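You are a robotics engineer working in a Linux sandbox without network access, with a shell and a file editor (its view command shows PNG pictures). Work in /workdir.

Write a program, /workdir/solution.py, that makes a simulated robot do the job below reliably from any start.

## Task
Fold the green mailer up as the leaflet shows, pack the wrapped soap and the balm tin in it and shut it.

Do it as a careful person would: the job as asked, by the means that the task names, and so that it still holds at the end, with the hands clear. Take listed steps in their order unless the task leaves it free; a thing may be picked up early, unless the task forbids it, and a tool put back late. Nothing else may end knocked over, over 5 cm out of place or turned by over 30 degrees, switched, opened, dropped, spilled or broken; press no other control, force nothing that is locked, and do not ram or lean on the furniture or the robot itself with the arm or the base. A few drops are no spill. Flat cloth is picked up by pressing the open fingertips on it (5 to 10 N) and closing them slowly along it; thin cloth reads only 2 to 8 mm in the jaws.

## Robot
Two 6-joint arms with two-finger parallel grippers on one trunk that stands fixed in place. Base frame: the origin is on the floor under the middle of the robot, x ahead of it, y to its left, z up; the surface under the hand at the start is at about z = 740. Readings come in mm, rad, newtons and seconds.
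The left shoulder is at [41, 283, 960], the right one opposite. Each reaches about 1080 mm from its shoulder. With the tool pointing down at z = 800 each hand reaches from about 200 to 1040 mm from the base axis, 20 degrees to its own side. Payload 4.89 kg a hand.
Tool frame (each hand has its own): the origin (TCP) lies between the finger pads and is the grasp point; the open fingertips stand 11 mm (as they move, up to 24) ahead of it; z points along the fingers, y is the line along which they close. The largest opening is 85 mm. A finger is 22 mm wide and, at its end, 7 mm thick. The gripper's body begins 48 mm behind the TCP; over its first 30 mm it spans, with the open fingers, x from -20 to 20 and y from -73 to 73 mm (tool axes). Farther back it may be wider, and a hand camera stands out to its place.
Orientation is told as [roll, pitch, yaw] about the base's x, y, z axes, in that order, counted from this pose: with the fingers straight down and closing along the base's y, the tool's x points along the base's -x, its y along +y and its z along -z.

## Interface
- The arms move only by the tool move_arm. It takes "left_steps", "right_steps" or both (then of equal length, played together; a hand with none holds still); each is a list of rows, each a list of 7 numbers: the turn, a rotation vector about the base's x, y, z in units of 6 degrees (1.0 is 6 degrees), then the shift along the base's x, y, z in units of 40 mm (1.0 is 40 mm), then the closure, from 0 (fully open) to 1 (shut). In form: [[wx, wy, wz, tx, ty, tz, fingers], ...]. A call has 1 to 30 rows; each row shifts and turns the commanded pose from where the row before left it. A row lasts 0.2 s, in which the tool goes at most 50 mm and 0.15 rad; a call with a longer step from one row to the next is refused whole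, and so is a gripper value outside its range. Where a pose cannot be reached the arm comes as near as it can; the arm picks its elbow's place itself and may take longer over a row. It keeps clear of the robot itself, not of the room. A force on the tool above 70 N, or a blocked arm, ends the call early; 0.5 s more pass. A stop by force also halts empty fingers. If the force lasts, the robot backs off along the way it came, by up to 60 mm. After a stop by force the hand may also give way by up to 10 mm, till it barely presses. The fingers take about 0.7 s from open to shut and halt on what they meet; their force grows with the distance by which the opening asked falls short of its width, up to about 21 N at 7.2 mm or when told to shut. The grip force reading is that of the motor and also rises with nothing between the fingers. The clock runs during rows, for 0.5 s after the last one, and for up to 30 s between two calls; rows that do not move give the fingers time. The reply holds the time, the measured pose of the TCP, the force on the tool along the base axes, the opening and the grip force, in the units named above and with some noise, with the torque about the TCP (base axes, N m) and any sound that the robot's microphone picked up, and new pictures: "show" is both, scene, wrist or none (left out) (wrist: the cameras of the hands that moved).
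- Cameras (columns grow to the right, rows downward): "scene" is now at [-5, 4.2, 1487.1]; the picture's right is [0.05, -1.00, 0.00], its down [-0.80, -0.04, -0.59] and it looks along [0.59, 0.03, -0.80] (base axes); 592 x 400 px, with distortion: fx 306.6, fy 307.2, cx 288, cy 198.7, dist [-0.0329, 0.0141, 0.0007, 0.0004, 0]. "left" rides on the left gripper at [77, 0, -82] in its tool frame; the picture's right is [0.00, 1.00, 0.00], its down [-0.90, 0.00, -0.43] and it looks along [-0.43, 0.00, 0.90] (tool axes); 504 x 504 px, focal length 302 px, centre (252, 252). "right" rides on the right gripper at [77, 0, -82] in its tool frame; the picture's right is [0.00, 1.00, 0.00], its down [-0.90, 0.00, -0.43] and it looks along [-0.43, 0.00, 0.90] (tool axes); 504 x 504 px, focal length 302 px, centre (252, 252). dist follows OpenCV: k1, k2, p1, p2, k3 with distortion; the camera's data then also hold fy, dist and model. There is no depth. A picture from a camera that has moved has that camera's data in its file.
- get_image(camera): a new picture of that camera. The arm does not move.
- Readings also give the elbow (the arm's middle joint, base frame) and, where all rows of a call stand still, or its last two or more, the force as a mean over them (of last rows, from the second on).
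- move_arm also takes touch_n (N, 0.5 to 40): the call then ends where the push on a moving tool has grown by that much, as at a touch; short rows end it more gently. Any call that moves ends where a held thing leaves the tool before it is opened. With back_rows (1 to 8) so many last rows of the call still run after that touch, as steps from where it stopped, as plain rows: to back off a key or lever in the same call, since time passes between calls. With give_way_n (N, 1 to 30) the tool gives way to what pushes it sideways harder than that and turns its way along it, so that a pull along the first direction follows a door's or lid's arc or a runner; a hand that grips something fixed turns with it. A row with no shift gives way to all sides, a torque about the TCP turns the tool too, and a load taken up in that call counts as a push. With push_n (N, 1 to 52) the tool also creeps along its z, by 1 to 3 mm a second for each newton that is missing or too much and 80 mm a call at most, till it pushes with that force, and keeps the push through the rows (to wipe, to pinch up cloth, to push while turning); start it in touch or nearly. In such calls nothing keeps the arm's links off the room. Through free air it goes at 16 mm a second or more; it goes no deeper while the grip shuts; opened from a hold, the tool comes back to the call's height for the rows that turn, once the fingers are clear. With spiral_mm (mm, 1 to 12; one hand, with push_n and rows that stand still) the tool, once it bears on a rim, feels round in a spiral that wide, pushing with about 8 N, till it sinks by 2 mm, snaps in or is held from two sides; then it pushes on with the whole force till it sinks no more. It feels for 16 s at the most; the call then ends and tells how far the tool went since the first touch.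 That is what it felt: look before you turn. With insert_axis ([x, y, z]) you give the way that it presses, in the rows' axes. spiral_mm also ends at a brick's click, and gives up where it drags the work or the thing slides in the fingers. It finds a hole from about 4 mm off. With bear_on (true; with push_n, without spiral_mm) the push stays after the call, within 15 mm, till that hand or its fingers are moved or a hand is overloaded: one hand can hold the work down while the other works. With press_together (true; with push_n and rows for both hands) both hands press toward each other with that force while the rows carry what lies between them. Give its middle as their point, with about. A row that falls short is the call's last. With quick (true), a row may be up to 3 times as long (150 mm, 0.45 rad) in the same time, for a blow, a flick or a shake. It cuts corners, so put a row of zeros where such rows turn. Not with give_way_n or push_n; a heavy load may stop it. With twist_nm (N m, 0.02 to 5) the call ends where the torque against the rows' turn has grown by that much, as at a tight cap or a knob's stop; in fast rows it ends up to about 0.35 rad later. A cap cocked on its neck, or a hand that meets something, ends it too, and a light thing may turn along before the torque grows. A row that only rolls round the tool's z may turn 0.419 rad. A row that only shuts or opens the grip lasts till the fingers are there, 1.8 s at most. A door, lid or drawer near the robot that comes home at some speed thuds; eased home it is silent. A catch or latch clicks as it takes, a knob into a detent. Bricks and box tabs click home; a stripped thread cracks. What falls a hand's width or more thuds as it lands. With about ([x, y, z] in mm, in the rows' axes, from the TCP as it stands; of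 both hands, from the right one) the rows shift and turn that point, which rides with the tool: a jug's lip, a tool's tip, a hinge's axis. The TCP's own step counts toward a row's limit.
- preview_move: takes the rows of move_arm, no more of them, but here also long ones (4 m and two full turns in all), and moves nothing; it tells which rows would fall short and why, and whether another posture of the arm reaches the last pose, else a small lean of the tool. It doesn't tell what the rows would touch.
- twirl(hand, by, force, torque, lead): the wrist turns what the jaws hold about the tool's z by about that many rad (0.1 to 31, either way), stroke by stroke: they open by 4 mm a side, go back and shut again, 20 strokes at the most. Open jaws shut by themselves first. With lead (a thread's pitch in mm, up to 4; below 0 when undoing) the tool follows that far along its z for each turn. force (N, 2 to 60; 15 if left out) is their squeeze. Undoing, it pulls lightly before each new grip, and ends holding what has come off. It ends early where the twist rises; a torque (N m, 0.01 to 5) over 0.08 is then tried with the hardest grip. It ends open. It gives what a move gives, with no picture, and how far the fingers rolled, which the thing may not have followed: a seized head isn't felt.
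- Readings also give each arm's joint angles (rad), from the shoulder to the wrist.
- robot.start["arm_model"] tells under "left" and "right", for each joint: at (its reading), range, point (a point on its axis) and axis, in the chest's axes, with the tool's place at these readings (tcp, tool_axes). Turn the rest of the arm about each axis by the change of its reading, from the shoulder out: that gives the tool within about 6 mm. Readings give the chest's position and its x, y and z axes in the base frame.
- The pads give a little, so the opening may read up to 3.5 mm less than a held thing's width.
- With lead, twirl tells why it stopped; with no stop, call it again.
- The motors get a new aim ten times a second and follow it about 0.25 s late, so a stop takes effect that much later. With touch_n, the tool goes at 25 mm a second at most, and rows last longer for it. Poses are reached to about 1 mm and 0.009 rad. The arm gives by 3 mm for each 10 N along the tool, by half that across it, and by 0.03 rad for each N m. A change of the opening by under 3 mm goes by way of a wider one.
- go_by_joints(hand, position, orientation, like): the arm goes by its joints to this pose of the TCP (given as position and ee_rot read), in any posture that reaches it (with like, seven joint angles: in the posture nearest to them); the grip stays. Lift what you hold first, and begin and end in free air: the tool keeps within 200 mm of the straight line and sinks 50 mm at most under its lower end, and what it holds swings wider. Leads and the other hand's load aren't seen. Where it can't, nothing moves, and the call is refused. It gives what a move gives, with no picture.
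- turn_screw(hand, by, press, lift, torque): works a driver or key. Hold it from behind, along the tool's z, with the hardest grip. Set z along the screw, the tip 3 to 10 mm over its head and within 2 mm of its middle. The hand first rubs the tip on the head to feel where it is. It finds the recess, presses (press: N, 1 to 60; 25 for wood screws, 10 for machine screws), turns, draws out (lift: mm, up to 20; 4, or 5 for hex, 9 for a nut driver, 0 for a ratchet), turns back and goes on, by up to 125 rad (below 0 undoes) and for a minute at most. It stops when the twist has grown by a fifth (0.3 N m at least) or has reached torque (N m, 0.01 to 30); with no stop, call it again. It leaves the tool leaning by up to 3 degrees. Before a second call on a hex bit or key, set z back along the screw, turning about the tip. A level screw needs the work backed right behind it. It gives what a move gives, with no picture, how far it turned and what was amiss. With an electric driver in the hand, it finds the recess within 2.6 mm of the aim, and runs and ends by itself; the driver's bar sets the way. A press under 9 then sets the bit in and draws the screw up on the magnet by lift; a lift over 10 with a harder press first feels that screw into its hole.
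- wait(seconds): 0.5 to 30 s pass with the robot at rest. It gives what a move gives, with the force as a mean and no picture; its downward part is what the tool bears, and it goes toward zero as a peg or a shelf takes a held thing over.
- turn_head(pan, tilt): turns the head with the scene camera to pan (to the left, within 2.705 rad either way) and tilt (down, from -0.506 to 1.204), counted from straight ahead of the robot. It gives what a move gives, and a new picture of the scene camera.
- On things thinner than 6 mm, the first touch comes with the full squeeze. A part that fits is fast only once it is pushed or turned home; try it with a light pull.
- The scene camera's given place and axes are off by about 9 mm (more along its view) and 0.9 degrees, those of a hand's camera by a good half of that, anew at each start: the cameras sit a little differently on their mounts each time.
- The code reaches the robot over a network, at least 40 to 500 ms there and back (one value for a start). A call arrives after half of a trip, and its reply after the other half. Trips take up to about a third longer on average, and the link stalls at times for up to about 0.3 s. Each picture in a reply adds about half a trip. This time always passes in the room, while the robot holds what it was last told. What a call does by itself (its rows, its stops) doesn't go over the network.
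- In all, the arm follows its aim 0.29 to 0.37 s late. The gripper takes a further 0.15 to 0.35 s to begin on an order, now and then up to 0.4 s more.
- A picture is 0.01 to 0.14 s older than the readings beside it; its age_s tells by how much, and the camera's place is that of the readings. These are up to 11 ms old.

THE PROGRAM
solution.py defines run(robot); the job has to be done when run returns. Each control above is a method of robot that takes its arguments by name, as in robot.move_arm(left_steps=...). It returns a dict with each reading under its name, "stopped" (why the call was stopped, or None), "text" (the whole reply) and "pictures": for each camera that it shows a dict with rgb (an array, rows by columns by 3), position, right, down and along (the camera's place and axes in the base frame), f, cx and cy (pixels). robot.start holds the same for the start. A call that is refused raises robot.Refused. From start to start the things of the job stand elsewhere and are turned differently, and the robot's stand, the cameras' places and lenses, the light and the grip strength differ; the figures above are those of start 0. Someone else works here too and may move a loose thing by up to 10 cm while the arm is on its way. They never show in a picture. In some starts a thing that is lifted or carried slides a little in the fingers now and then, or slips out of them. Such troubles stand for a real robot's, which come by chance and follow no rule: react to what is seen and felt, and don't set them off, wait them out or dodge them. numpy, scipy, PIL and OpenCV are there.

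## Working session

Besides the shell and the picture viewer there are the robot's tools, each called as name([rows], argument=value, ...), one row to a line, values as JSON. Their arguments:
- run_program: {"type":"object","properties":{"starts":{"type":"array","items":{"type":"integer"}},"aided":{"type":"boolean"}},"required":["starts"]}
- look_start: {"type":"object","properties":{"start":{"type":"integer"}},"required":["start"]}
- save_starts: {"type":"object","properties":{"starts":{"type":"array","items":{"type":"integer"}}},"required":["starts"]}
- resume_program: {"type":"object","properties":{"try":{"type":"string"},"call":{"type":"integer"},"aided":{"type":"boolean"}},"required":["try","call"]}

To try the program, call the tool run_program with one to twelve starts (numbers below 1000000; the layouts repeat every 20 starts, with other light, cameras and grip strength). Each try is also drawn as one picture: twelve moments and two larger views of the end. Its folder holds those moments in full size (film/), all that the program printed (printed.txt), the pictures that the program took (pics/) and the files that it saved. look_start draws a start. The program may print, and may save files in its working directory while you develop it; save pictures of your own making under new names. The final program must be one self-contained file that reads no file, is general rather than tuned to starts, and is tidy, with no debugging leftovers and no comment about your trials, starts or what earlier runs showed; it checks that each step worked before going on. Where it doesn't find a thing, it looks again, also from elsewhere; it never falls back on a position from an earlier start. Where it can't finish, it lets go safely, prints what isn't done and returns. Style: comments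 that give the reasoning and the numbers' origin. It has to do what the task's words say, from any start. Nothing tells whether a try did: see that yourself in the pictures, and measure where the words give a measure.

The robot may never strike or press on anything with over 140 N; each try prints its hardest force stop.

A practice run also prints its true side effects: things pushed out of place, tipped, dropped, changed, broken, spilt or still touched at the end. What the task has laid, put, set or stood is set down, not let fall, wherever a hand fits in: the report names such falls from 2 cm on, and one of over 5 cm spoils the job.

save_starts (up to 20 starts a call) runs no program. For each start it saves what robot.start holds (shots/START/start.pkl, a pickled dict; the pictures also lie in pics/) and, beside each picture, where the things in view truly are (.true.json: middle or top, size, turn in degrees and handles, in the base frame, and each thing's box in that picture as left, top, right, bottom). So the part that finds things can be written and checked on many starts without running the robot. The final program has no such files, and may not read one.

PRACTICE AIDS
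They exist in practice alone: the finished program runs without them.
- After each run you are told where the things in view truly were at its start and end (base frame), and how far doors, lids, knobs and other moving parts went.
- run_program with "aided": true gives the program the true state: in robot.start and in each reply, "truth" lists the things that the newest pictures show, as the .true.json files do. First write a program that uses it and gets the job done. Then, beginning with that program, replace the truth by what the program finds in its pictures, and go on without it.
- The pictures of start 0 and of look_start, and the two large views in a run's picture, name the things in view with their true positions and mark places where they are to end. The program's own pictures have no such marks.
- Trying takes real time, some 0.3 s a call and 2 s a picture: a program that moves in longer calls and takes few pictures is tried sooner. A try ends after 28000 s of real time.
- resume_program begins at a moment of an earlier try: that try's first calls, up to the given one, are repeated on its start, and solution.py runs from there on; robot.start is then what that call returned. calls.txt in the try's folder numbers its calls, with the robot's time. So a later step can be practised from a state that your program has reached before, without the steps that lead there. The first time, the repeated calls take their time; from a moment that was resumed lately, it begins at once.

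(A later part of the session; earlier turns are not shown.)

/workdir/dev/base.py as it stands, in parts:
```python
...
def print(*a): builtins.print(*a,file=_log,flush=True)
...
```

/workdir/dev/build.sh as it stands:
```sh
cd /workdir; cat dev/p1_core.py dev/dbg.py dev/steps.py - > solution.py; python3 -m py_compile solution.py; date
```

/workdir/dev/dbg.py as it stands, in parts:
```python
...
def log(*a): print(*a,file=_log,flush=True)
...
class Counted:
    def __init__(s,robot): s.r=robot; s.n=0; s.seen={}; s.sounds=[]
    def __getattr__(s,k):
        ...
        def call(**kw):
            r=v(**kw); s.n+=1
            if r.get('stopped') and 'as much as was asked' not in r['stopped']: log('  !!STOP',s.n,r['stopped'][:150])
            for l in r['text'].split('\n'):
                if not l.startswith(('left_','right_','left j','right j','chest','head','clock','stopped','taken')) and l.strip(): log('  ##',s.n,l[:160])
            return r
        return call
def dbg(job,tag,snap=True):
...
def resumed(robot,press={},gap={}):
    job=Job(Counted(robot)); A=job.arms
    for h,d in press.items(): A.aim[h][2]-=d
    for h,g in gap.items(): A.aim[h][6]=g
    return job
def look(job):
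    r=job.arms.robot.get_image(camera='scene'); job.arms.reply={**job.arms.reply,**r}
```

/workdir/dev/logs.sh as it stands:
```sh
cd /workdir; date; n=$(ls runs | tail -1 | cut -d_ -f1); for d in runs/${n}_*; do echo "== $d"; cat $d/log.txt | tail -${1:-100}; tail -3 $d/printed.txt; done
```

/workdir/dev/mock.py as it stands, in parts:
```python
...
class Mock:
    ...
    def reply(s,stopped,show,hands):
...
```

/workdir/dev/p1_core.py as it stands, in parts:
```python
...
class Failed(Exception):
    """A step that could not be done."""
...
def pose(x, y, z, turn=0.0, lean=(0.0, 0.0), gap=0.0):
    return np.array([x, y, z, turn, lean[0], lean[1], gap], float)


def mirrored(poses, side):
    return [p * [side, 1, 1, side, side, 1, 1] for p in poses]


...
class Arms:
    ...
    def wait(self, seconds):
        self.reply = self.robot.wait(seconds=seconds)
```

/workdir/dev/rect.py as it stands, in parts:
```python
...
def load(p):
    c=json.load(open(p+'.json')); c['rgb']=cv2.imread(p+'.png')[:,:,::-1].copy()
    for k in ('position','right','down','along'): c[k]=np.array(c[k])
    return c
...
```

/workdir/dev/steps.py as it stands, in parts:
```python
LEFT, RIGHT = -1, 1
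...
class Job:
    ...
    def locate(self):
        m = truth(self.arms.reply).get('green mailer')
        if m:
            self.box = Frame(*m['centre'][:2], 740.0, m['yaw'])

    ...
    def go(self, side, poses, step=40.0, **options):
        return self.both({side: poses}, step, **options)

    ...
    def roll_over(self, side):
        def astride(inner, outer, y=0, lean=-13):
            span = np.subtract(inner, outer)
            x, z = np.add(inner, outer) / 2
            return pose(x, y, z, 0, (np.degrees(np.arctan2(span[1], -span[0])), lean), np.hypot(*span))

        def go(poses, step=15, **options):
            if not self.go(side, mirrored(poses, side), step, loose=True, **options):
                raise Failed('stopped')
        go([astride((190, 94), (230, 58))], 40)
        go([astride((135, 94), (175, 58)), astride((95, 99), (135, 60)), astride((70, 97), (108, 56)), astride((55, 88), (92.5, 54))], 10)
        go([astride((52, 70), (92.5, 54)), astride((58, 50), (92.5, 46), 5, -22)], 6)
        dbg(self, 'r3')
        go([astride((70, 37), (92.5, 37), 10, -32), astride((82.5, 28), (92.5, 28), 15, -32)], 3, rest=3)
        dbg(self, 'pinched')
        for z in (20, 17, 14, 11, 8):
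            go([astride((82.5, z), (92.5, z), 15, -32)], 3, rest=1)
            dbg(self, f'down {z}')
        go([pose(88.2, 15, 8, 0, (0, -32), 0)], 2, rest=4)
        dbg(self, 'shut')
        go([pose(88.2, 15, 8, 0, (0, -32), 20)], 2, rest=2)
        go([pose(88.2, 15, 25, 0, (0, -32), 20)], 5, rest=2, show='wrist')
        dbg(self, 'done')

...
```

```bash
cd /workdir; for d in 015 016 017; do echo == $d; cat runs/${d}_start46/log.txt; done; ls runs/017_start46 runs/017_start46/pics runs/017_start46/film; cat runs/017_start46/printed.txt; ls start0/pics; ls /tmp/*.png
```

```text
== 015
#3 t172 back nudged: Lf[-4,-3,25] Rf[0,2,-0] box[0,0,1;0,0] F=80 B=90 L=3 lfe=92 lbe=92 rbe=88 ro=38 rt=1 ri=28 rw=18
#5 t178 front nudged: Lf[-3,1,25] Rf[1,-5,0] box[0,1,1;0,0] F=91 L=1 rfe=94
#6 t180 nudged: Lf[-5,-1,25] box[0,1,1;0,0] F=88
#9 t187 r2: Lf[0,3,24] Rf[4,3,-1] box[1,9,1;8,0] B=88 rfe=98 rbe=100 ro=91 rt=13 ri=82 rw=5
  !!STOP 10 stopped in row 4 (right hand): the held thing left the tool; the commanded pose is now the measured one
#11 t190 r3: Lf[-2,0,25] Rf[5,1,4] box[0,9,1;8,0] rfe=94 rbe=94 rt=8 ri=113
#12 t192 r4: Lf[-2,1,24] Rf[6,1,5] box[0,9,1;8,0] rfe=92 rbe=93 rt=9 ri=138
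#13 t194 r5: Lf[-1,0,25] Rf[3,2,6] box[0,9,1;8,0] rfe=90 rbe=90 rt=38 ri=132
#14 t196 pinched: Lf[-1,0,25] Rf[6,2,7] box[0,9,1;8,0] rt=53 ri=126 AIMr[1,-2,3,1,0,0,9]
#15 t197 pushed: Lf[-2,0,24] Rf[7,-1,18] box[0,9,1;8,0]  AIMr[1,-2,9,1,0,-1,9]
#16 t200 opened: Lf[-1,0,25] box[0,9,1;8,0] ro=90 rt=41 ri=121
#19 t205 gripped: Lf[-1,0,25] Rf[1,2,10] box[0,0,1;0,0] ro=90 rt=53 ri=127 AIMr[-1,0,4,0,0,0,6]
#24 t212 edge: Lf[-13,-2,10] Rf[3,-1,10] box[1,0,1;0,0] rt=54 ri=126 AIMr[0,-1,4,0,0,0,6]
#25 t214 lifted: Rf[5,1,9] box[1,0,1;0,0] lt=14 li=52 AIMr[0,-2,4,0,0,0,6]
#27 t220 free: Lf[-2,2,8] Rf[2,0,9] box[1,0,1;0,0] lt=0 li=22 AIMr[0,-1,4,0,0,0,6]
#28 t224 half: Rf[2,0,10] box[0,0,1;0,0] lo=46 lt=9 li=40 AIMr[0,-1,4,0,0,0,6]
#29 t227 upright: Rf[2,0,10] box[0,0,1;0,0] lo=90 lt=10 li=41 AIMr[0,-1,4,0,0,0,6]
#30 t228 sprung: Rf[2,-1,11] box[0,0,1;0,0] lo=44 lt=1 li=23 AIMr[0,-1,4,0,0,0,6]
#33 t236 r2: Rf[1,-1,11] box[0,0,1;0,0] lo=89 lt=12 li=83 AIMr[0,-1,4,0,0,0,6]
#34 t238 r3: Lf[0,1,0] Rf[1,0,9] box[0,0,1;0,0] lt=10 li=115 AIMr[0,0,4,0,0,0,6]
#35 t240 r4: Rf[1,0,11] box[0,0,1;0,0] lfe=90 lbe=90 lt=9 li=141 AIMr[0,-1,4,0,0,0,6]
  !!STOP 36 stopped in row 4 (left hand): the held thing left the tool; the commanded pose is now the measured one
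#37 t243 r5: Lf[2,2,1] Rf[-1,-4,10] box[-1,0,1;0,0] lo=90 lt=35 li=133 rt=55 AIMr[0,0,4,0,0,0,6]
#38 t245 pinched: Lf[-2,1,5] Rf[0,-3,9] box[0,0,1;0,0] lt=52 li=127 AIMl[0,0,2,0,0,0,6] AIMr[1,0,4,0,0,0,6]
#39 t246 pushed: Lf[-1,-1,17] Rf[-1,-2,9] box[0,0,1;0,0]  AIMl[0,0,8,0,0,0,6] AIMr[1,0,4,0,0,0,6]
#40 t249 opened: Rf[-1,-2,9] box[0,1,1;0,0] lt=41 li=122 AIMr[1,0,4,0,0,0,6]
== 016
#4 t176 r3: Lf[-4,-2,26] Rf[0,0,2] box[0,0,1;0,0] F=80 B=82 lfe=92 rfe=94 lbe=92 rbe=90 ro=90 rt=11 ri=114
#5 t180 pinched: Lf[-3,-2,25] Rf[-3,-2,8] box[0,0,1;0,0] rfe=90 rt=52 ri=127 AIMr[-1,0,1,0,0,0,6]
#7 t184 opened: Lf[-3,-2,25] Rf[2,-2,3] box[0,0,1;0,0] F=81 rfe=87 rbe=88 ro=46 rt=26 ri=72 AIMr[-2,-3,0,0,0,0,8]
#8 t186 top0: Lf[-3,-1,25] Rf[5,-5,4] box[0,0,1;0,0] ro=38 rt=39 ri=80 AIMr[-2,-3,-1,0,1,1,9]
#9 t188 top1: Lf[-3,-1,25] Rf[2,-5,11] box[0,0,1;0,0] rt=38 ri=83 AIMr[-1,-1,3,0,0,0,5]
#10 t189 top2: Lf[-3,0,25] Rf[1,-3,24] box[0,0,1;0,0] rt=36 ri=85 AIMr[-1,-2,9,0,0,0,5]
#11 t191 done: Lf[-3,-1,25] box[0,0,1;0,0] ro=40 rt=25 ri=72
== 017
#4 t176 r3: Lf[-3,-2,26] box[0,0,1;0,0] F=80 B=82 lfe=92 rfe=92 lbe=92 rbe=89 ro=89 rt=10 ri=116
#5 t180 pinched: Lf[-4,-2,25] Rf[-3,-1,2] box[0,0,1;0,0] rfe=90 ro=90 rt=50 ri=127
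#6 t181 down 20: Lf[-4,-3,26] Rf[-2,-1,1] box[0,0,1;0,0] F=81 rt=51
#7 t182 down 17: Lf[-4,-1,26] box[0,0,1;0,0]  AIMr[-1,-1,-3,0,0,0,-0]
#8 t183 down 14: Lf[-3,-2,25] Rf[-1,-1,4] box[0,0,1;0,0] ri=126
#9 t184 down 11: Lf[-4,-2,26] Rf[0,0,8] box[0,0,1;0,0] rt=53 ri=125
#10 t186 down 8: Lf[-2,-1,24] Rf[-3,-2,13] box[0,0,1;0,0] rt=55 ri=122
#11 t188 shut: Lf[-3,-1,25] Rf[0,-3,14] box[0,0,1;0,0] F=82 rt=59 ri=121 AIMr[-1,-1,3,0,1,0,6]
#13 t193 done: Lf[-3,-1,25] box[0,0,1;0,0] rt=52 ri=118
runs/017_start46:
calls.txt
film
film.png
log.txt
pics
printed.txt
solution.py

runs/017_start46/film:
00_166s.png
01_166s.png
02_168s.png
03_168s.png
04_168s.png
05_180s.png
06_180s.png
07_191s.png
08_191s.png
09_191s.png
10_193s.png
11_193s.png

runs/017_start46/pics:
089_scene.json
089_scene.png
103_right.json
103_right.png
000_left.json
000_left.png
000_right.json
000_right.png
000_scene.json
000_scene.png
/tmp/a.png
/tmp/a1.png
/tmp/b.png
/tmp/m0.png
/tmp/m1.png
```

```bash
cd /workdir; cat runs/014_start46/log.txt; python3 - <<'EOF'
import json,glob
f=glob.glob('shots/46/**/*scene*.true.json',recursive=True)
print(f)
d=json.load(open(f[0]))
for t in (d if isinstance(d,list) else d.get('things',d)):
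    print(t)
EOF
```

```text
#5 t9 edge: Lf[-2,-1,22] Rf[1,-9,6] box[0,1,1;0,0] 
#6 t11 lifted: Lf[-3,1,21] Rf[0,-6,4] box[0,2,1;0,0] F=53
#10 t22 edge: Lf[-1,-1,22] Rf[1,6,2] box[0,0,1;0,0] F=22
#11 t24 lifted: Lf[-1,-3,23] Rf[1,4,4] box[0,-1,1;0,0] T=64
#17 t36 behind: Lf[-3,-2,30] Rf[0,2,0] box[0,0,1;0,0] T=86 lt=2
#18 t38 pinched: Lf[-2,-3,29] Rf[1,-1,0] box[0,-1,1;0,0] T=89
#19 t44 pulled: Lf[-2,-3,30] Rf[-2,2,-3] box[0,-1,3;0,0] B=109 L=5 T=19 lo=-2 lt=4
#21 t48 released: Lf[-1,-2,29] box[0,-1,1;0,0] B=55 L=1 T=37 lo=-0 lt=3
#23 t54 slid: Lf[-1,-3,28] box[0,-1,1;0,0] B=135 T=46
#25 t60 back over: Lf[-1,-2,29] Rf[-1,3,13] box[1,-1,1;0,0] B=159 lbe=-48 rbe=-48
#26 t63 back free: Lf[-2,-3,29] box[1,-1,1;0,0] B=91 lbe=-21 rbe=-21 AIMr[-2,-3,1,0,0,0,0]
#30 t76 front over: Lf[-2,1,28] Rf[3,-6,12] box[1,4,1;1,0] F=154 B=90 lfe=-31 rfe=-31
#31 t78 front free: Lf[-1,0,28] box[1,4,1;1,0] F=87 lfe=-11 rfe=-11
#38 t97 ear over: Rf[3,-8,32] box[-1,0,1;0,0] F=86 B=80 lbe=164 lt=1
#39 t99 ear free: Rf[3,-8,33] box[-1,0,1;0,0] lbe=92
#41 t107 ear over: Rf[2,-6,32] box[-1,1,1;0,0] F=80 lfe=164
#42 t110 ear free: Rf[1,-5,30] box[-1,1,1;0,0] lfe=92
#50 t132 ear over: Lf[-8,-5,27] box[-2,1,1;1,0] B=82 L=0 rbe=157 AIMr[0,-4,1,0,0,0,0]
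#51 t134 ear free: Lf[-8,-4,27] box[-2,1,1;1,0] rbe=88 AIMr[-2,-4,0,0,0,0,0]
#53 t142 ear over: Lf[-6,-4,27] box[-2,1,1;1,0] rfe=168
#54 t144 ear free: Lf[-8,-3,26] box[-2,1,1;1,0] rfe=94
#55 t146 ears: Lf[-5,-4,26] box[-2,1,1;1,0] 
#58 t152 edge: Lf[-4,-4,26] Rf[4,-1,8] box[-1,1,1;1,0] 
#59 t154 lifted: Lf[-5,-3,26] Rf[5,-4,8] box[-2,2,1;1,0] rt=6 ri=55
#61 t160 free: Lf[-5,-3,26] box[-1,2,1;1,0] rt=-0 ri=24
#62 t163 half: Lf[-4,-2,25] Rf[1,0,-0] box[-1,2,1;1,0] ro=42 rt=9 ri=44
#63 t166 upright: Lf[-5,-3,26] box[-1,2,1;1,0] ro=80 rt=12 ri=55 AIMr[0,-3,0,0,0,0,0]
#64 t168 sprung: Lf[-5,-4,26] box[-1,2,1;1,0] ro=38 rt=1 ri=28
#67 t176 r2: Lf[-4,-2,26] Rf[-1,-1,1] box[-1,2,1;1,0] rbe=90 ro=90 rt=12 ri=82
#68 t178 r3: Lf[-3,-2,26] box[-1,2,1;1,0] rt=10 ri=115
#69 t179 r4: Lf[-4,-2,25] Rf[-2,1,2] box[-1,2,1;1,0] rfe=90 rt=23 ri=132
#70 t181 r5: Lf[-3,-3,25] Rf[-2,-1,2] box[-1,2,1;1,0] rt=46 ri=127
#71 t183 pinched: Lf[-3,-2,25] Rf[-7,0,5] box[-1,2,1;1,0] rt=53 AIMr[0,0,1,1,0,0,7]
#72 t184 pushed: Lf[-2,-2,24] Rf[-8,-3,18] box[-1,2,1;1,0] ri=126 AIMr[0,0,7,1,0,0,7]
#73 t187 opened: Lf[-2,-2,25] box[-1,2,1;1,0] F=82 rt=45 ri=121
#76 t192 gripped: Lf[-2,-2,26] Rf[-3,-2,8] box[0,0,1;0,0] rt=53 ri=126 AIMr[-1,-1,3,0,0,0,6]
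#81 t200 edge: Lf[-6,1,3] Rf[2,2,8] box[2,2,1;0,0]  AIMr[1,-3,4,0,0,0,6]
#82 t202 lifted: Lf[-2,1,0] Rf[3,-1,10] box[3,1,1;0,0] lt=12 li=52 AIMr[1,-3,3,0,0,0,6]
#84 t207 free: Lf[0,0,-1] Rf[3,-1,10] box[2,2,1;0,0] lt=-0 li=22 rt=54 AIMr[1,-3,3,0,0,0,6]
#85 t211 half: Lf[-1,0,-1] Rf[2,1,8] box[2,2,1;0,0] lo=46 lt=9 li=41 ri=125 AIMr[1,-3,4,0,0,0,6]
#86 t214 upright: Rf[2,0,9] box[2,2,1;0,0] lo=91 li=39 AIMr[1,-2,4,0,0,0,6]
#87 t216 sprung: Rf[2,-1,10] box[2,2,1;0,0] lo=44 lt=1 li=23 AIMr[1,-2,4,0,0,0,6]
#90 t222 r2: Rf[1,2,8] box[2,2,1;0,0] lo=89 lt=13 li=81 AIMr[1,-2,4,0,0,0,6]
#91 t224 r3: Lf[-1,-1,1] Rf[2,0,9] box[2,2,1;0,0] lo=90 lt=10 li=114 AIMr[1,-2,4,0,0,0,6]
#92 t226 r4: Lf[1,1,2] Rf[1,-1,10] box[2,2,1;0,0] lfe=90 lbe=90 lt=16 li=135 AIMr[1,-2,4,0,0,0,6]
  !!STOP 93 stopped in row 4 (left hand): the held thing left the tool; the commanded pose is now the measured one
stopped
['shots/46/pics/000_scene.true.json']
{'name': 'green mailer', 'centre': [522.0, -26.0, 741.0], 'size': [181.0, 112.0, 2.0], 'yaw': -82.0, 'tilt': 0, 'foot_top_z': [740.0, 742.0], 'box': [235, 166, 306, 211]}
{'name': 'wrapped soap', 'centre': [431.0, 236.0, 750.0], 'size': [75.0, 48.0, 20.0], 'yaw': -143.0, 'tilt': 0, 'foot_top_z': [740.0, 760.0], 'box': [158, 207, 189, 238]}
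{'name': 'green mailer inside', 'top': [526.0, -26.0, 742.0], 'size': [142.0, 86.0], 'yaw': -82.0}
{'name': 'balm tin', 'centre': [432.0, -361.0, 749.0], 'size': [52.0, 52.0, 18.0], 'yaw': -90.0, 'tilt': 0, 'foot_top_z': [740.0, 758.0], 'box': [383, 191, 404, 210]}
{'name': 'green mailer right inner wall', 'centre': [548.0, -215.0, 741.0], 'handles': [[552.0, -239.0, 741.0]], 'moves': 'turns', 'axis': [-0.99, -0.14, 0.0], 'pivot': [544.0, -184.0, 741.0], 'now': 0.0, 'shut_open': [90.0, 0.0], 'box': [318, 159, 349, 190]}
{'name': 'green mailer right wall top', 'centre': [544.0, -182.0, 741.0], 'moves': 'turns', 'axis': [-0.99, -0.14, 0.0], 'pivot': [543.0, -179.0, 741.0], 'now': 0.0, 'shut_open': [90.0, 0.0], 'box': [316, 162, 329, 191]}
{'name': 'green mailer right outer wall', 'centre': [539.0, -148.0, 741.0], 'moves': 'turns', 'axis': [-0.99, -0.14, 0.0], 'pivot': [534.0, -116.0, 741.0], 'now': -0.0, 'shut_open': [90.0, 0.0], 'box': [295, 161, 328, 196]}
{'name': 'green mailer right back ear', 'centre': [623.0, -126.0, 741.0], 'handles': [[622.0, -146.0, 741.0]], 'moves': 'turns', 'axis': [-0.99, -0.14, 0.0], 'pivot': [622.0, -101.0, 741.0], 'now': 0.0, 'shut_open': [90.0, 0.0], 'box': [289, 150, 310, 166]}
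{'name': 'green mailer right front ear', 'centre': [452.0, -150.0, 741.0], 'handles': [[458.0, -169.0, 741.0]], 'moves': 'turns', 'axis': [-0.99, -0.14, 0.0], 'pivot': [446.0, -126.0, 741.0], 'now': -0.0, 'shut_open': [90.0, 0.0], 'box': [306, 194, 328, 215]}
{'name': 'green mailer left inner wall', 'centre': [495.0, 163.0, 741.0], 'handles': [[492.0, 187.0, 741.0]], 'moves': 'turns', 'axis': [0.99, 0.14, 0.0], 'pivot': [499.0, 132.0, 741.0], 'now': 0.0, 'shut_open': [90.0, 0.0], 'box': [189, 184, 216, 220]}
{'name': 'green mailer left wall top', 'centre': [500.0, 130.0, 741.0], 'moves': 'turns', 'axis': [0.99, 0.14, 0.0], 'pivot': [500.0, 127.0, 741.0], 'now': 0.0, 'shut_open': [90.0, 0.0], 'box': [211, 183, 218, 216]}
{'name': 'green mailer left outer wall', 'centre': [505.0, 96.0, 741.0], 'moves': 'turns', 'axis': [0.99, 0.14, 0.0], 'pivot': [509.0, 64.0, 741.0], 'now': -0.0, 'shut_open': [90.0, 0.0], 'box': [213, 178, 241, 217]}
{'name': 'green mailer left back ear', 'centre': [591.0, 98.0, 741.0], 'handles': [[585.0, 116.0, 741.0]], 'moves': 'turns', 'axis': [0.99, 0.14, 0.0], 'pivot': [597.0, 74.0, 741.0], 'now': 0.0, 'shut_open': [90.0, 0.0], 'box': [216, 162, 236, 181]}
{'name': 'green mailer right lid wing', 'centre': [711.0, -107.0, 741.0], 'handles': [[725.0, -129.0, 741.0]], 'moves': 'turns', 'axis': [-0.99, -0.14, 0.0], 'pivot': [706.0, -84.0, 741.0], 'now': 0.0, 'shut_open': [90.0, 0.0], 'box': [279, 128, 300, 150]}
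{'name': 'green mailer left front ear', 'centre': [420.0, 74.0, 741.0], 'handles': [[422.0, 93.0, 741.0]], 'moves': 'turns', 'axis': [0.99, 0.14, 0.0], 'pivot': [422.0, 49.0, 741.0], 'now': -0.0, 'shut_open': [90.0, 0.0], 'box': [224, 211, 247, 232]}
{'name': 'green mailer left lid wing', 'centre': [681.0, 104.0, 741.0], 'handles': [[689.0, 129.0, 741.0]], 'moves': 'turns', 'axis': [0.99, 0.14, 0.0], 'pivot': [683.0, 80.0, 741.0], 'now': 0.0, 'shut_open': [90.0, 0.0], 'box': [212, 137, 234, 161]}
```

```bash
cd /workdir; cat dev/sub.py; python3 - <<'EOF'
import re
s=open('dev/steps.py').read()
s=s.replace("for z in (20, 17, 14, 11, 8):","for z in (14, 8, 5, 2, -1, -4):")
s=s.replace("""        go([pose(88.2, 15, 8, 0, (0, -32), 0)], 2, rest=4)
        dbg(self, 'shut')
        go([pose(88.2, 15, 8, 0, (0, -32), 20)], 2, rest=2)
""","""        go([pose(88.2, 15, -4, 0, (0, -32), 0)], 2, rest=4)
        dbg(self, 'shut')
        go([pose(88.2, 15, 8, 0, (0, -32), 20)], 2, rest=2)
""")
open('dev/steps.py','w').write(s)
EOF
sh dev/build.sh <<'EOF'
def run(robot):
    job=resumed(robot,{LEFT:9}); look(job); job.locate()
    try: job.roll_over(RIGHT)
    except Failed as e: log(e)
EOF
```

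```text
"""replace (or append) the methods given on stdin in a file: sub.py file"""
import sys,re
path=sys.argv[1]; s=open(path).read(); new=sys.stdin.read()
for m in re.finditer(r'(?ms)^    def (\w+)\(.*?(?=^    def |\Z)',new):
    body=m.group(0).rstrip()+'\n\n'
    o=re.search(r'(?ms)^    def %s\(.*?(?=^    def |^    @|^    # |^\S|\Z)'%m.group(1),s)
    s=s[:o.start()]+body+s[o.end():] if o else s.rstrip()+'\n\n'+body
open(path,'w').write(s)
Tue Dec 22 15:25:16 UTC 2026
```

resume_program(try="014_start46", call=64, aided=true)

```text
start 46: the program ran to its end; ended at 194 s after 14 calls; force stops 0; side effects: gift box is still touched; picture: runs/018_start46/film.png
truly, at the start (base frame, mm): green mailer middle [522.0, -26.0, 741.0], turned -82.0 degrees; wrapped soap middle [431.0, 236.0, 750.0], turned -143.0 degrees; green mailer inside top [526.0, -26.0, 742.0], turned -82.0 degrees; balm tin middle [432.0, -361.0, 749.0], turned -90.0 degrees; green mailer right inner wall middle [548.0, -215.0, 741.0], turned to 0.0 degrees (shut 90.0, open 0.0); green mailer right wall top middle [544.0, -182.0, 741.0], turned to 0.0 degrees (shut 90.0, open 0.0); green mailer right outer wall middle [539.0, -148.0, 741.0], turned to -0.0 degrees (shut 90.0, open 0.0); green mailer right back ear middle [623.0, -126.0, 741.0], turned to 0.0 degrees (shut 90.0, open 0.0); green mailer right front ear middle [452.0, -150.0, 741.0], turned to -0.0 degrees (shut 90.0, open 0.0); green mailer left inner wall middle [495.0, 163.0, 741.0], turned to 0.0 degrees (shut 90.0, open 0.0); green mailer left wall top middle [500.0, 130.0, 741.0], turned to 0.0 degrees (shut 90.0, open 0.0); green mailer left outer wall middle [505.0, 96.0, 741.0], turned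 to -0.0 degrees (shut 90.0, open 0.0); green mailer left back ear middle [591.0, 98.0, 741.0], turned to 0.0 degrees (shut 90.0, open 0.0); green mailer right lid wing middle [711.0, -107.0, 741.0], turned to 0.0 degrees (shut 90.0, open 0.0); green mailer left front ear middle [420.0, 74.0, 741.0], turned to -0.0 degrees (shut 90.0, open 0.0); green mailer left lid wing middle [681.0, 104.0, 741.0], turned to 0.0 degrees (shut 90.0, open 0.0)
truly, at the end (base frame, mm): green mailer middle [528.0, -25.0, 741.0], turned -80.0 degrees; wrapped soap middle [431.0, 236.0, 750.0], turned -143.0 degrees; green mailer inside top [532.0, -25.0, 742.0], turned -80.0 degrees; balm tin middle [432.0, -361.0, 749.0], turned -90.0 degrees; green mailer right inner wall middle [543.0, -110.0, 775.0], turned to 102.0 degrees (shut 90.0, open 0.0); green mailer right outer wall middle [544.0, -115.0, 773.0], turned to 89.6 degrees (shut 90.0, open 0.0); green mailer right wall top middle [544.0, -113.0, 806.0], turned to 77.3 degrees (shut 90.0, open 0.0); green mailer right back ear middle [578.0, -106.0, 774.0], turned to 89.5 degrees (shut 90.0, open 0.0); green mailer right front ear middle [510.0, -119.0, 774.0], turned to 89.5 degrees (shut 90.0, open 0.0); green mailer left front ear middle [479.0, 55.0, 774.0], turned to 91.7 degrees (shut 90.0, open 0.0); green mailer left back ear middle [547.0, 67.0, 774.0], turned to 91.5 degrees (shut 90.0, open 0.0); green mailer front wall middle [470.0, -36.0, 772.0], turned to 83.8 degrees (shut 90.0, open 0.0); green mailer back wall middle [587.0, -15.0, 773.0], turned to 83.8 degrees (shut 90.0, open 0.0); green mailer left outer wall middle [507.0, 96.0, 741.0], turned to 0.1 degrees (shut 90.0, open 0.0); green mailer right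 lid wing middle [614.0, -118.0, 860.0], turned to 0.1 degrees (shut 90.0, open 0.0); green mailer left wall top middle [501.0, 130.0, 741.0], turned to 0.9 degrees (shut 90.0, open 0.0)
truly, parts that move: green mailer right inner wall turns from 90 (shut) to 0 (open) degrees: 0 at the start, 0 to 126.7 on the way, 102 at the end; green mailer right wall top turns from 90 (shut) to 0 (open) degrees: 0 at the start, 0 to 87 on the way, 77.3 at the end; green mailer right outer wall turns from 90 (shut) to 0 (open) degrees: -0 at the start, -0 to 91.5 on the way, 89.6 at the end; green mailer right back ear turns from 90 (shut) to 0 (open) degrees: 0 at the start, 0 to 99 on the way, 89.5 at the end; green mailer right front ear turns from 90 (shut) to 0 (open) degrees: -0 at the start, -0 to 97.2 on the way, 89.5 at the end; green mailer left inner wall turns from 90 (shut) to 0 (open) degrees: 0 at the start, 0 to 0 on the way, 0 at the end; green mailer left wall top turns from 90 (shut) to 0 (open) degrees: 0 at the start, 0 to 0.9 on the way, 0.9 at the end; green mailer left outer wall turns from 90 (shut) to 0 (open) degrees: -0 at the start, -0 to 0.1 on the way, 0.1 at the end
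```

```bash
cd /workdir; sh dev/logs.sh 48
```

```text
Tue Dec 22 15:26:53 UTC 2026
== runs/018_start46
#4 t176 r3: Lf[-3,-2,26] box[0,0,1;0,0] F=80 B=82 lfe=92 rfe=92 lbe=92 rbe=89 ro=89 rt=10 ri=116
#5 t180 pinched: Lf[-4,-2,25] Rf[-3,-1,2] box[0,0,1;0,0] rfe=90 ro=90 rt=50 ri=127
#6 t181 down 14: Lf[-4,-3,26] Rf[-2,-1,3] box[0,0,1;0,0] F=81
#7 t183 down 8: Lf[-4,-1,25] Rf[0,0,14] box[0,0,1;0,0] rt=54 ri=123
#8 t184 down 5: Lf[-4,-1,25] Rf[0,-4,22] box[0,0,1;0,0] rbe=90 rt=62 ri=114
#9 t185 down 2: Lf[-3,-1,25] Rf[0,-3,25] box[0,0,1;0,0] F=82 rt=66 ri=111
#10 t186 down -1: Lf[-3,-1,25] Rf[-3,-4,30] box[0,0,1;0,0] rt=72 ri=106
#11 t187 down -4: Lf[-2,-1,23] Rf[0,-6,37] box[0,0,1;0,0] B=83
#12 t190 shut: Lf[-2,-1,24] Rf[-1,-5,37] box[0,0,1;0,0] F=84 rt=86 ri=95 AIMr[-1,-1,13,0,1,0,6]
#14 t194 done: Lf[-3,-2,25] box[0,0,1;0,0] rt=77 ri=102
```

```bash
cd /workdir; ls runs/018_start46/pics runs/018_start46/film; cat runs/018_start46/calls.txt | cut -c1-250
```

```text
runs/018_start46/film:
00_166s.png
01_166s.png
02_168s.png
03_168s.png
04_168s.png
05_180s.png
06_180s.png
07_190s.png
08_190s.png
09_190s.png
10_194s.png
11_194s.png

runs/018_start46/pics:
089_scene.json
089_scene.png
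104_right.json
104_right.png
1 3.5 s move_arm
2 4.5 s move_arm
3 5.8 s move_arm
4 6.7 s move_arm
5 9.1 s move_arm
6 11.0 s move_arm
7 12.2 s move_arm
8 17.6 s move_arm
9 19.4 s move_arm
10 21.8 s move_arm
11 23.9 s move_arm
12 25.1 s move_arm
13 26.8 s move_arm
14 27.8 s move_arm
15 29.1 s move_arm
16 32.4 s move_arm
17 36.2 s move_arm
18 38.5 s move_arm
19 44.1 s move_arm
20 46.4 s move_arm
21 47.8 s move_arm
22 50.1 s move_arm
23 54.3 s move_arm
24 56.4 s move_arm
25 60.0 s wait
26 63.4 s move_arm
27 67.2 s move_arm
28 68.5 s move_arm
29 72.2 s move_arm
30 75.8 s wait
31 78.2 s move_arm
32 78.3 s get_image
33 81.9 s move_arm
34 85.4 s move_arm
35 86.8 s move_arm
36 88.1 s move_arm
37 90.7 s move_arm
38 96.7 s move_arm
39 98.8 s move_arm
40 100.5 s move_arm
41 106.9 s move_arm
42 109.7 s move_arm
43 112.7 s move_arm
44 114.0 s move_arm
45 117.8 s move_arm
46 120.3 s move_arm
47 122.5 s move_arm
48 123.8 s move_arm
49 125.7 s move_arm
50 131.7 s move_arm
51 133.8 s move_arm
52 135.5 s move_arm
53 141.9 s move_arm
54 143.8 s move_arm
55 145.8 s move_arm
56 148.8 s move_arm
57 149.8 s move_arm
58 152.1 s move_arm
59 154.2 s move_arm
60 155.3 s move_arm
61 159.7 s move_arm
62 163.3 s move_arm
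63 166.5 s move_arm
64 168.2 s move_arm
65 168.3 s get_image
66 169.6 s move_arm
67 174.2 s move_arm
68 176.2 s move_arm
69 179.5 s move_arm
70 181.4 s move_arm
71 182.8 s move_arm
72 183.9 s move_arm
73 185.0 s move_arm
74 186.2 s move_arm
75 187.3 s move_arm
76 189.6 s move_arm
77 192.0 s move_arm
78 193.9 s move_arm
```

View /workdir/runs/018_start46/film.png

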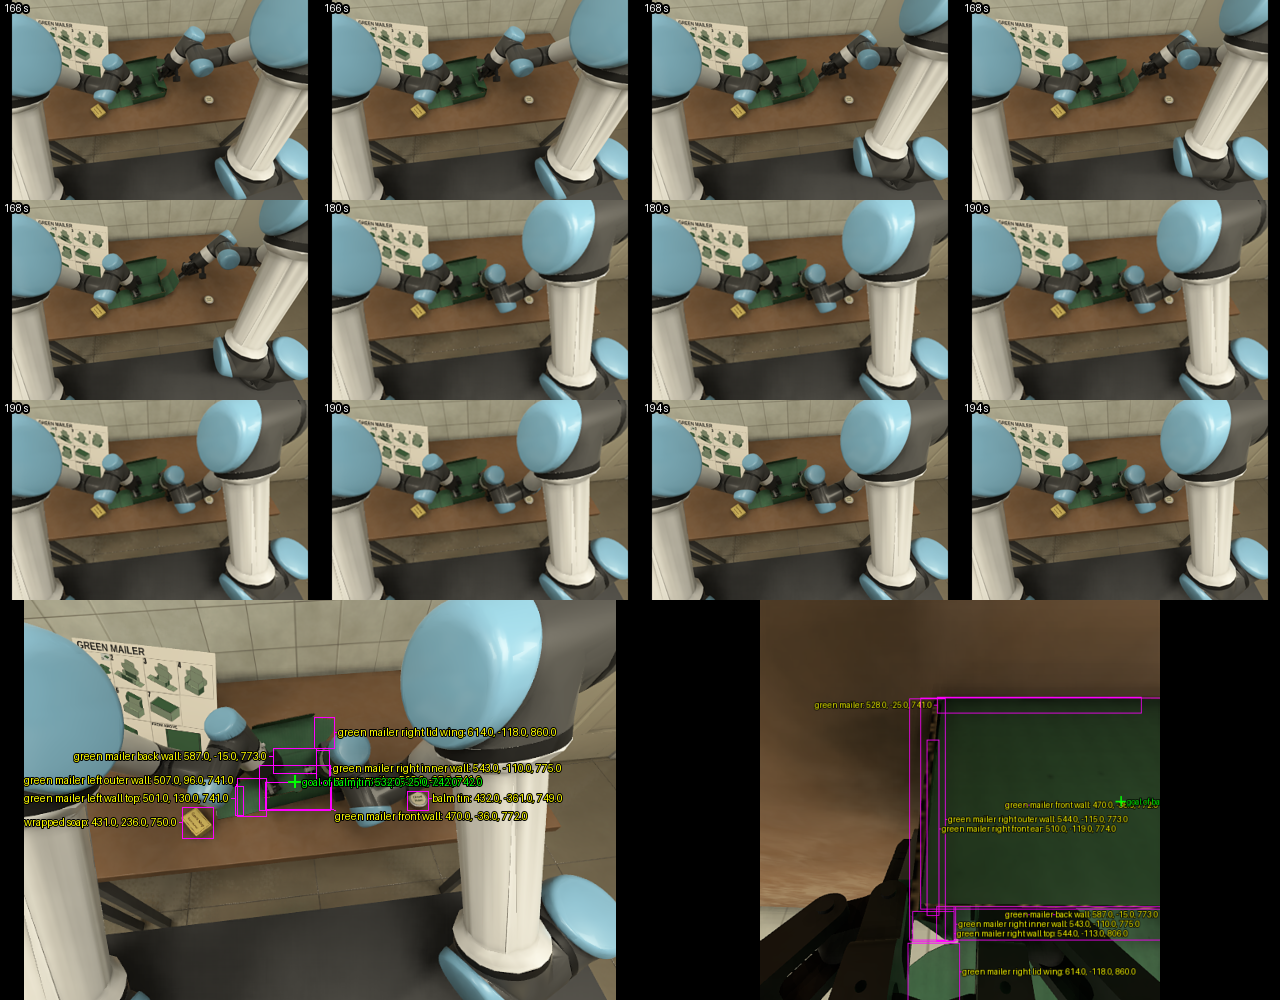

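```bash
cd /workdir; python3 - <<'EOF'
s=open('dev/dbg.py').read()
s=s.replace("            return r\n        return call","""            for k2 in r:
                if k2 not in s.keys: s.keys.add(k2); (s.n>2) and log('  ++key',k2,str(r[k2])[:100])
            if 'click' in r['text']: log('  CLICK',[l for l in r['text'].split('\\n') if 'click' in l])
            return r
        return call""").replace("s.sounds=[]","s.keys=set()")
open('dev/dbg.py','w').write(s)
EOF
python3 dev/sub.py dev/steps.py <<'EOF'
    def roll_over(self, side):
        def astride(inner, outer, y=0, lean=-13):
            span = np.subtract(inner, outer)
            x, z = np.add(inner, outer) / 2
            return pose(x, y, z, 0, (np.degrees(np.arctan2(span[1], -span[0])), lean), np.hypot(*span))

        def go(poses, step=15, **options):
            if not self.go(side, mirrored(poses, side), step, loose=True, **options):
                raise Failed('stopped')
        go([astride((190, 94), (230, 58))], 40)
        go([astride((135, 94), (175, 58)), astride((95, 99), (135, 60)), astride((70, 97), (108, 56)), astride((55, 88), (92.5, 54))], 10)
        go([astride((52, 70), (92.5, 54)), astride((58, 50), (92.5, 46), 5, -22)], 6)
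        dbg(self, 'r3')
        go([astride((70, 37), (92.5, 37), 10, -32), astride((82.5, 28), (92.5, 28), 15, -32), astride((82.5, 16), (92.5, 16), 15, -32)], 3)
        go([pose(88.2, 15, 14, 0, (0, -32), 0)], 2, rest=3)
        dbg(self, 'pinched')
        for z in (8, 5, 2, -1, -4):
            go([pose(88.2, 15, z, 0, (0, -32), 0)], 3, rest=1)
            dbg(self, f'down {z}')
        self.arms.wait(3)
        dbg(self, 'held')
        go([pose(88.2, 15, 12, 0, (0, -32), 0)], 4)
        go([pose(88.2, 15, 15, 0, (0, -32), 40)], 2, rest=2)
        dbg(self, 'open')
        go([pose(88.2, -25, 90, 0, (0, -32), 40)], 15)
        go([pose(30, -10, 90, -60, (0, -12), 40)], 15, rest=2, show='wrist')
        dbg(self, 'done')
EOF
sed -i 's/go(\[pose(30, -10, 90, -60, (0, -12), 40)\]/go([pose(100, -10, 110, -60, (5, -12), 40)]/' dev/steps.py
sh dev/build.sh <<'EOF'
def run(robot):
    job=resumed(robot,{LEFT:9}); look(job); job.locate()
    try: job.roll_over(RIGHT)
    except Failed as e: log(e)
    log(job.arms.reply['text'])
EOF
```

```text
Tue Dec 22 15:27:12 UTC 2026
```

resume_program(try="014_start46", call=64, aided=true)

```text
start 46: the program ran to its end; ended at 200 s after 16 calls; force stops 0; side effects: gift box is still touched; picture: runs/019_start46/film.png
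truly, at the start (base frame, mm): green mailer middle [522.0, -26.0, 741.0], turned -82.0 degrees; wrapped soap middle [431.0, 236.0, 750.0], turned -143.0 degrees; green mailer inside top [526.0, -26.0, 742.0], turned -82.0 degrees; balm tin middle [432.0, -361.0, 749.0], turned -90.0 degrees; green mailer right inner wall middle [548.0, -215.0, 741.0], turned to 0.0 degrees (shut 90.0, open 0.0); green mailer right wall top middle [544.0, -182.0, 741.0], turned to 0.0 degrees (shut 90.0, open 0.0); green mailer right outer wall middle [539.0, -148.0, 741.0], turned to -0.0 degrees (shut 90.0, open 0.0); green mailer right back ear middle [623.0, -126.0, 741.0], turned to 0.0 degrees (shut 90.0, open 0.0); green mailer right front ear middle [452.0, -150.0, 741.0], turned to -0.0 degrees (shut 90.0, open 0.0); green mailer left inner wall middle [495.0, 163.0, 741.0], turned to 0.0 degrees (shut 90.0, open 0.0); green mailer left wall top middle [500.0, 130.0, 741.0], turned to 0.0 degrees (shut 90.0, open 0.0); green mailer left outer wall middle [505.0, 96.0, 741.0], turned to -0.0 degrees (shut 90.0, open 0.0); green mailer left back ear middle [591.0, 98.0, 741.0], turned to 0.0 degrees (shut 90.0, open 0.0); green mailer right lid wing middle [711.0, -107.0, 741.0], turned to 0.0 degrees (shut 90.0, open 0.0); green mailer left front ear middle [420.0, 74.0, 741.0], turned to -0.0 degrees (shut 90.0, open 0.0); green mailer left lid wing middle [681.0, 104.0, 741.0], turned to 0.0 degrees (shut 90.0, open 0.0)
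truly, at the end (base frame, mm): green mailer middle [528.0, -25.0, 741.0], turned -80.0 degrees; wrapped soap middle [431.0, 236.0, 750.0], turned -143.0 degrees; green mailer inside top [532.0, -25.0, 742.0], turned -80.0 degrees; balm tin middle [432.0, -361.0, 749.0], turned -90.0 degrees; green mailer left front ear middle [479.0, 55.0, 774.0], turned to 91.7 degrees (shut 90.0, open 0.0); green mailer left back ear middle [547.0, 67.0, 774.0], turned to 91.5 degrees (shut 90.0, open 0.0); green mailer right inner wall middle [545.0, -125.0, 805.0], turned to 72.6 degrees (shut 90.0, open 0.0); green mailer front wall middle [469.0, -36.0, 772.0], turned to 83.3 degrees (shut 90.0, open 0.0); green mailer back wall middle [587.0, -15.0, 773.0], turned to 83.3 degrees (shut 90.0, open 0.0); green mailer left outer wall middle [507.0, 96.0, 741.0], turned to 0.1 degrees (shut 90.0, open 0.0); green mailer right wall top middle [550.0, -155.0, 793.0], turned to 38.6 degrees (shut 90.0, open 0.0); green mailer right lid wing middle [615.0, -119.0, 860.0], turned to 0.1 degrees (shut 90.0, open 0.0); green mailer right front ear middle [509.0, -120.0, 774.0], turned to 86.8 degrees (shut 90.0, open 0.0); green mailer right outer wall middle [547.0, -135.0, 766.0], turned to 51.0 degrees (shut 90.0, open 0.0); green mailer right back ear middle [578.0, -108.0, 774.0], turned to 86.8 degrees (shut 90.0, open 0.0); green mailer left wall top middle [501.0, 130.0, 741.0], turned to 0.9 degrees (shut 90.0, open 0.0)
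truly, parts that move: green mailer right inner wall turns from 90 (shut) to 0 (open) degrees: 0 at the start, 0 to 127.2 on the way, 72.6 at the end; green mailer right wall top turns from 90 (shut) to 0 (open) degrees: 0 at the start, 0 to 75.1 on the way, 38.6 at the end; green mailer right outer wall turns from 90 (shut) to 0 (open) degrees: -0 at the start, -0 to 91.5 on the way, 51 at the end; green mailer right back ear turns from 90 (shut) to 0 (open) degrees: 0 at the start, 0 to 98.7 on the way, 86.8 at the end; green mailer right front ear turns from 90 (shut) to 0 (open) degrees: -0 at the start, -0 to 96.9 on the way, 86.8 at the end; green mailer left inner wall turns from 90 (shut) to 0 (open) degrees: 0 at the start, 0 to 0 on the way, 0 at the end; green mailer left wall top turns from 90 (shut) to 0 (open) degrees: 0 at the start, 0 to 0.9 on the way, 0.9 at the end; green mailer left outer wall turns from 90 (shut) to 0 (open) degrees: -0 at the start, -0 to 0.1 on the way, 0.1 at the end
```

```bash
cd /workdir; sh dev/logs.sh 48
```

```text
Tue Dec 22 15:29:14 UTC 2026
== runs/019_start46
#4 t176 r3: Lf[-4,-2,26] Rf[0,0,2] box[0,0,1;0,0] F=80 B=82 lfe=92 rfe=93 lbe=92 rbe=89 ro=89 rt=10 ri=115
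  ++key left_mean force [-2.19, 2.5, 25.3]
  ++key right_mean force [1.17, 4.03, 2.04]
#6 t182 pinched: Lf[-3,-2,25] Rf[-4,2,2] box[0,0,1;0,0] F=82 rfe=90 ro=90 rt=53 ri=127 AIMr[-1,-1,-1,0,0,0,6]
#7 t183 down 8: Lf[-2,-1,23] Rf[-3,0,17] box[0,0,1;0,0] rt=54 ri=126 AIMr[-1,-1,5,0,0,0,6]
#8 t184 down 5: Lf[-2,-1,26] Rf[-3,2,17] box[0,0,1;0,0] rt=55 ri=124 AIMr[-1,-1,8,0,0,0,6]
#9 t185 down 2: Lf[-2,0,24] Rf[-2,0,26] box[0,0,1;0,0] rt=56 ri=124 AIMr[-1,-1,10,0,0,0,6]
#10 t186 down -1: Lf[-3,0,24] Rf[-3,-2,29] box[0,0,1;0,0] rt=58 ri=122 AIMr[-1,-1,13,0,0,0,6]
#11 t188 down -4: Lf[-2,-1,24] Rf[0,-3,38] box[0,0,1;0,0] rt=61 ri=119 AIMr[-1,-1,16,0,0,0,6]
#12 t191 held: Lf[-2,0,24] Rf[0,-3,39] box[0,0,1;0,0] F=83 B=83 rt=72 ri=108 AIMr[0,-1,14,0,1,0,6]
#14 t194 open: Lf[-2,-2,25] Rf[0,-1,2] box[0,0,1;0,0] ro=89 rt=64 ri=100
#16 t200 done: Lf[-2,-2,25] box[0,0,1;0,0] rfe=87 rbe=87 ro=51 rt=39 ri=73
clock: 199.6
left_position: [517.7, 20.7, 767.2]
left_ee_rot: [0.082, -0.32, -1.431]
left_ft_force: [-1.9, 1.6, 24.7]
left_mean force: [-2.09, 1.8, 25.44]
left_moment: [0.12, 0.09, -0.01]
left_opening: 0.0
left_finger_force: 19.4
left_joint angles: [0.401, 0.583, 0.0, 2.051, 2.873, 1.342, -0.99]
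left_elbow: [273.4, 321.3, 1314.4]
right_position: [530.3, -129.6, 871.8]
right_ee_rot: [0.227, -0.029, -0.876]
right_ft_force: [-0.2, 0.2, -0.4]
right_mean force: [-0.38, -0.26, -0.1]
right_moment: [0.0, -0.01, -0.03]
right_opening: 40.2
right_finger_force: 0.1
right_joint angles: [0.279, 0.267, 0.0, 2.115, 2.604, 1.506, 1.159]
right_elbow: [167.5, -383.8, 1372.1]
right joints allow a turn about the tool's z of: [1.745, -4.189]
chest position: [-0.5, -0.2, 959.9]
chest axes: [[1.0, 0.0, 0.0005], [0.0, 1.0, 0.0], [-0.0005, 0.0, 1.0]]
head pan, tilt: [-0.127, 0.997]
```

```bash
cd /workdir; python3 dev/sub.py dev/steps.py <<'EOF'
    def roll_over(self, side):
        def astride(inner, outer, y=0, lean=-13):
            span = np.subtract(inner, outer)
            x, z = np.add(inner, outer) / 2
            return pose(x, y, z, 0, (np.degrees(np.arctan2(span[1], -span[0])), lean), np.hypot(*span))

        def go(poses, step=15, **options):
            if not self.go(side, mirrored(poses, side), step, loose=True, **options):
                raise Failed('stopped')
        go([astride((190, 94), (230, 58))], 40)
        go([astride((135, 94), (175, 58)), astride((95, 99), (135, 60)), astride((70, 97), (108, 56)), astride((55, 88), (92.5, 54))], 10)
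        go([astride((52, 70), (92.5, 54)), astride((58, 50), (92.5, 46), 5, -22)], 6)
        dbg(self, 'r3')
        go([astride((70, 37), (92.5, 37), 10, -32), astride((82.5, 28), (92.5, 28), 15, -32), astride((82.5, 16), (92.5, 16), 15, -32)], 3)
        dbg(self, 'pinched')
        for z in (2, -4, -7):
            go([astride((82.5, z), (92.5, z), 15, -32)], 3, rest=2)
            dbg(self, f'down {z}')
        self.arms.wait(2)
        dbg(self, 'held')
        go([pose(88.2, 15, -7, 0, (0, -32), 0)], 2, rest=4)
        dbg(self, 'shut')
        log(self.arms.reply['text'])
        self.arms.wait(3)
        dbg(self, 'held')
        go([pose(88.2, 15, 12, 0, (0, -32), 0)], 4)
        go([pose(88.2, 15, 15, 0, (0, -32), 40)], 2, rest=2)
        dbg(self, 'open')
        go([pose(88.2, -25, 90, 0, (0, -32), 40)], 15)
        go([pose(100, -10, 110, -60, (5, -12), 40)], 15, rest=2, show='wrist')
        dbg(self, 'done')
EOF
sh dev/build.sh <<'EOF'
def run(robot):
    job=resumed(robot,{LEFT:9}); look(job); job.locate()
    try: job.roll_over(RIGHT)
    except Failed as e: log(e)
EOF
```

```text
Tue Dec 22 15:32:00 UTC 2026
```

resume_program(try="014_start46", call=64, aided=true)

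```text
start 46: the program ran to its end; ended at 202 s after 15 calls; force stops 0; side effects: gift box is still touched; picture: runs/020_start46/film.png
truly, at the start (base frame, mm): green mailer middle [522.0, -26.0, 741.0], turned -82.0 degrees; wrapped soap middle [431.0, 236.0, 750.0], turned -143.0 degrees; green mailer inside top [526.0, -26.0, 742.0], turned -82.0 degrees; balm tin middle [432.0, -361.0, 749.0], turned -90.0 degrees; green mailer right inner wall middle [548.0, -215.0, 741.0], turned to 0.0 degrees (shut 90.0, open 0.0); green mailer right wall top middle [544.0, -182.0, 741.0], turned to 0.0 degrees (shut 90.0, open 0.0); green mailer right outer wall middle [539.0, -148.0, 741.0], turned to -0.0 degrees (shut 90.0, open 0.0); green mailer right back ear middle [623.0, -126.0, 741.0], turned to 0.0 degrees (shut 90.0, open 0.0); green mailer right front ear middle [452.0, -150.0, 741.0], turned to -0.0 degrees (shut 90.0, open 0.0); green mailer left inner wall middle [495.0, 163.0, 741.0], turned to 0.0 degrees (shut 90.0, open 0.0); green mailer left wall top middle [500.0, 130.0, 741.0], turned to 0.0 degrees (shut 90.0, open 0.0); green mailer left outer wall middle [505.0, 96.0, 741.0], turned to -0.0 degrees (shut 90.0, open 0.0); green mailer left back ear middle [591.0, 98.0, 741.0], turned to 0.0 degrees (shut 90.0, open 0.0); green mailer right lid wing middle [711.0, -107.0, 741.0], turned to 0.0 degrees (shut 90.0, open 0.0); green mailer left front ear middle [420.0, 74.0, 741.0], turned to -0.0 degrees (shut 90.0, open 0.0); green mailer left lid wing middle [681.0, 104.0, 741.0], turned to 0.0 degrees (shut 90.0, open 0.0)
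truly, at the end (base frame, mm): green mailer middle [528.0, -25.0, 741.0], turned -80.0 degrees; wrapped soap middle [431.0, 236.0, 750.0], turned -143.0 degrees; green mailer inside top [532.0, -25.0, 742.0], turned -80.0 degrees; balm tin middle [432.0, -361.0, 749.0], turned -90.0 degrees; green mailer left front ear middle [479.0, 55.0, 774.0], turned to 91.7 degrees (shut 90.0, open 0.0); green mailer left back ear middle [547.0, 67.0, 774.0], turned to 91.5 degrees (shut 90.0, open 0.0); green mailer right wall top middle [544.0, -113.0, 805.0], turned to 88.6 degrees (shut 90.0, open 0.0); green mailer front wall middle [470.0, -36.0, 772.0], turned to 84.1 degrees (shut 90.0, open 0.0); green mailer back wall middle [587.0, -15.0, 773.0], turned to 84.1 degrees (shut 90.0, open 0.0); green mailer left outer wall middle [507.0, 96.0, 741.0], turned to 0.5 degrees (shut 90.0, open 0.0); green mailer right lid wing middle [615.0, -118.0, 860.0], turned to 0.1 degrees (shut 90.0, open 0.0); green mailer right front ear middle [510.0, -119.0, 774.0], turned to 89.5 degrees (shut 90.0, open 0.0); green mailer right outer wall middle [544.0, -115.0, 773.0], turned to 89.5 degrees (shut 90.0, open 0.0); green mailer right inner wall middle [544.0, -110.0, 774.0], turned to 90.8 degrees (shut 90.0, open 0.0); green mailer right back ear middle [578.0, -106.0, 774.0], turned to 89.5 degrees (shut 90.0, open 0.0); green mailer left wall top middle [500.0, 129.0, 742.0], turned to 0.8 degrees (shut 90.0, open 0.0)
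truly, parts that move: green mailer right inner wall turns from 90 (shut) to 0 (open) degrees: 0 at the start, 0 to 127 on the way, 90.8 at the end; green mailer right wall top turns from 90 (shut) to 0 (open) degrees: 0 at the start, 0 to 89.8 on the way, 88.6 at the end; green mailer right outer wall turns from 90 (shut) to 0 (open) degrees: -0 at the start, -0 to 91.5 on the way, 89.5 at the end; green mailer right back ear turns from 90 (shut) to 0 (open) degrees: 0 at the start, 0 to 99 on the way, 89.5 at the end; green mailer right front ear turns from 90 (shut) to 0 (open) degrees: -0 at the start, -0 to 97.2 on the way, 89.5 at the end; green mailer left inner wall turns from 90 (shut) to 0 (open) degrees: 0 at the start, 0 to 0 on the way, 0 at the end; green mailer left wall top turns from 90 (shut) to 0 (open) degrees: 0 at the start, 0 to 0.9 on the way, 0.8 at the end; green mailer left outer wall turns from 90 (shut) to 0 (open) degrees: -0 at the start, -0 to 0.5 on the way, 0.5 at the end
```

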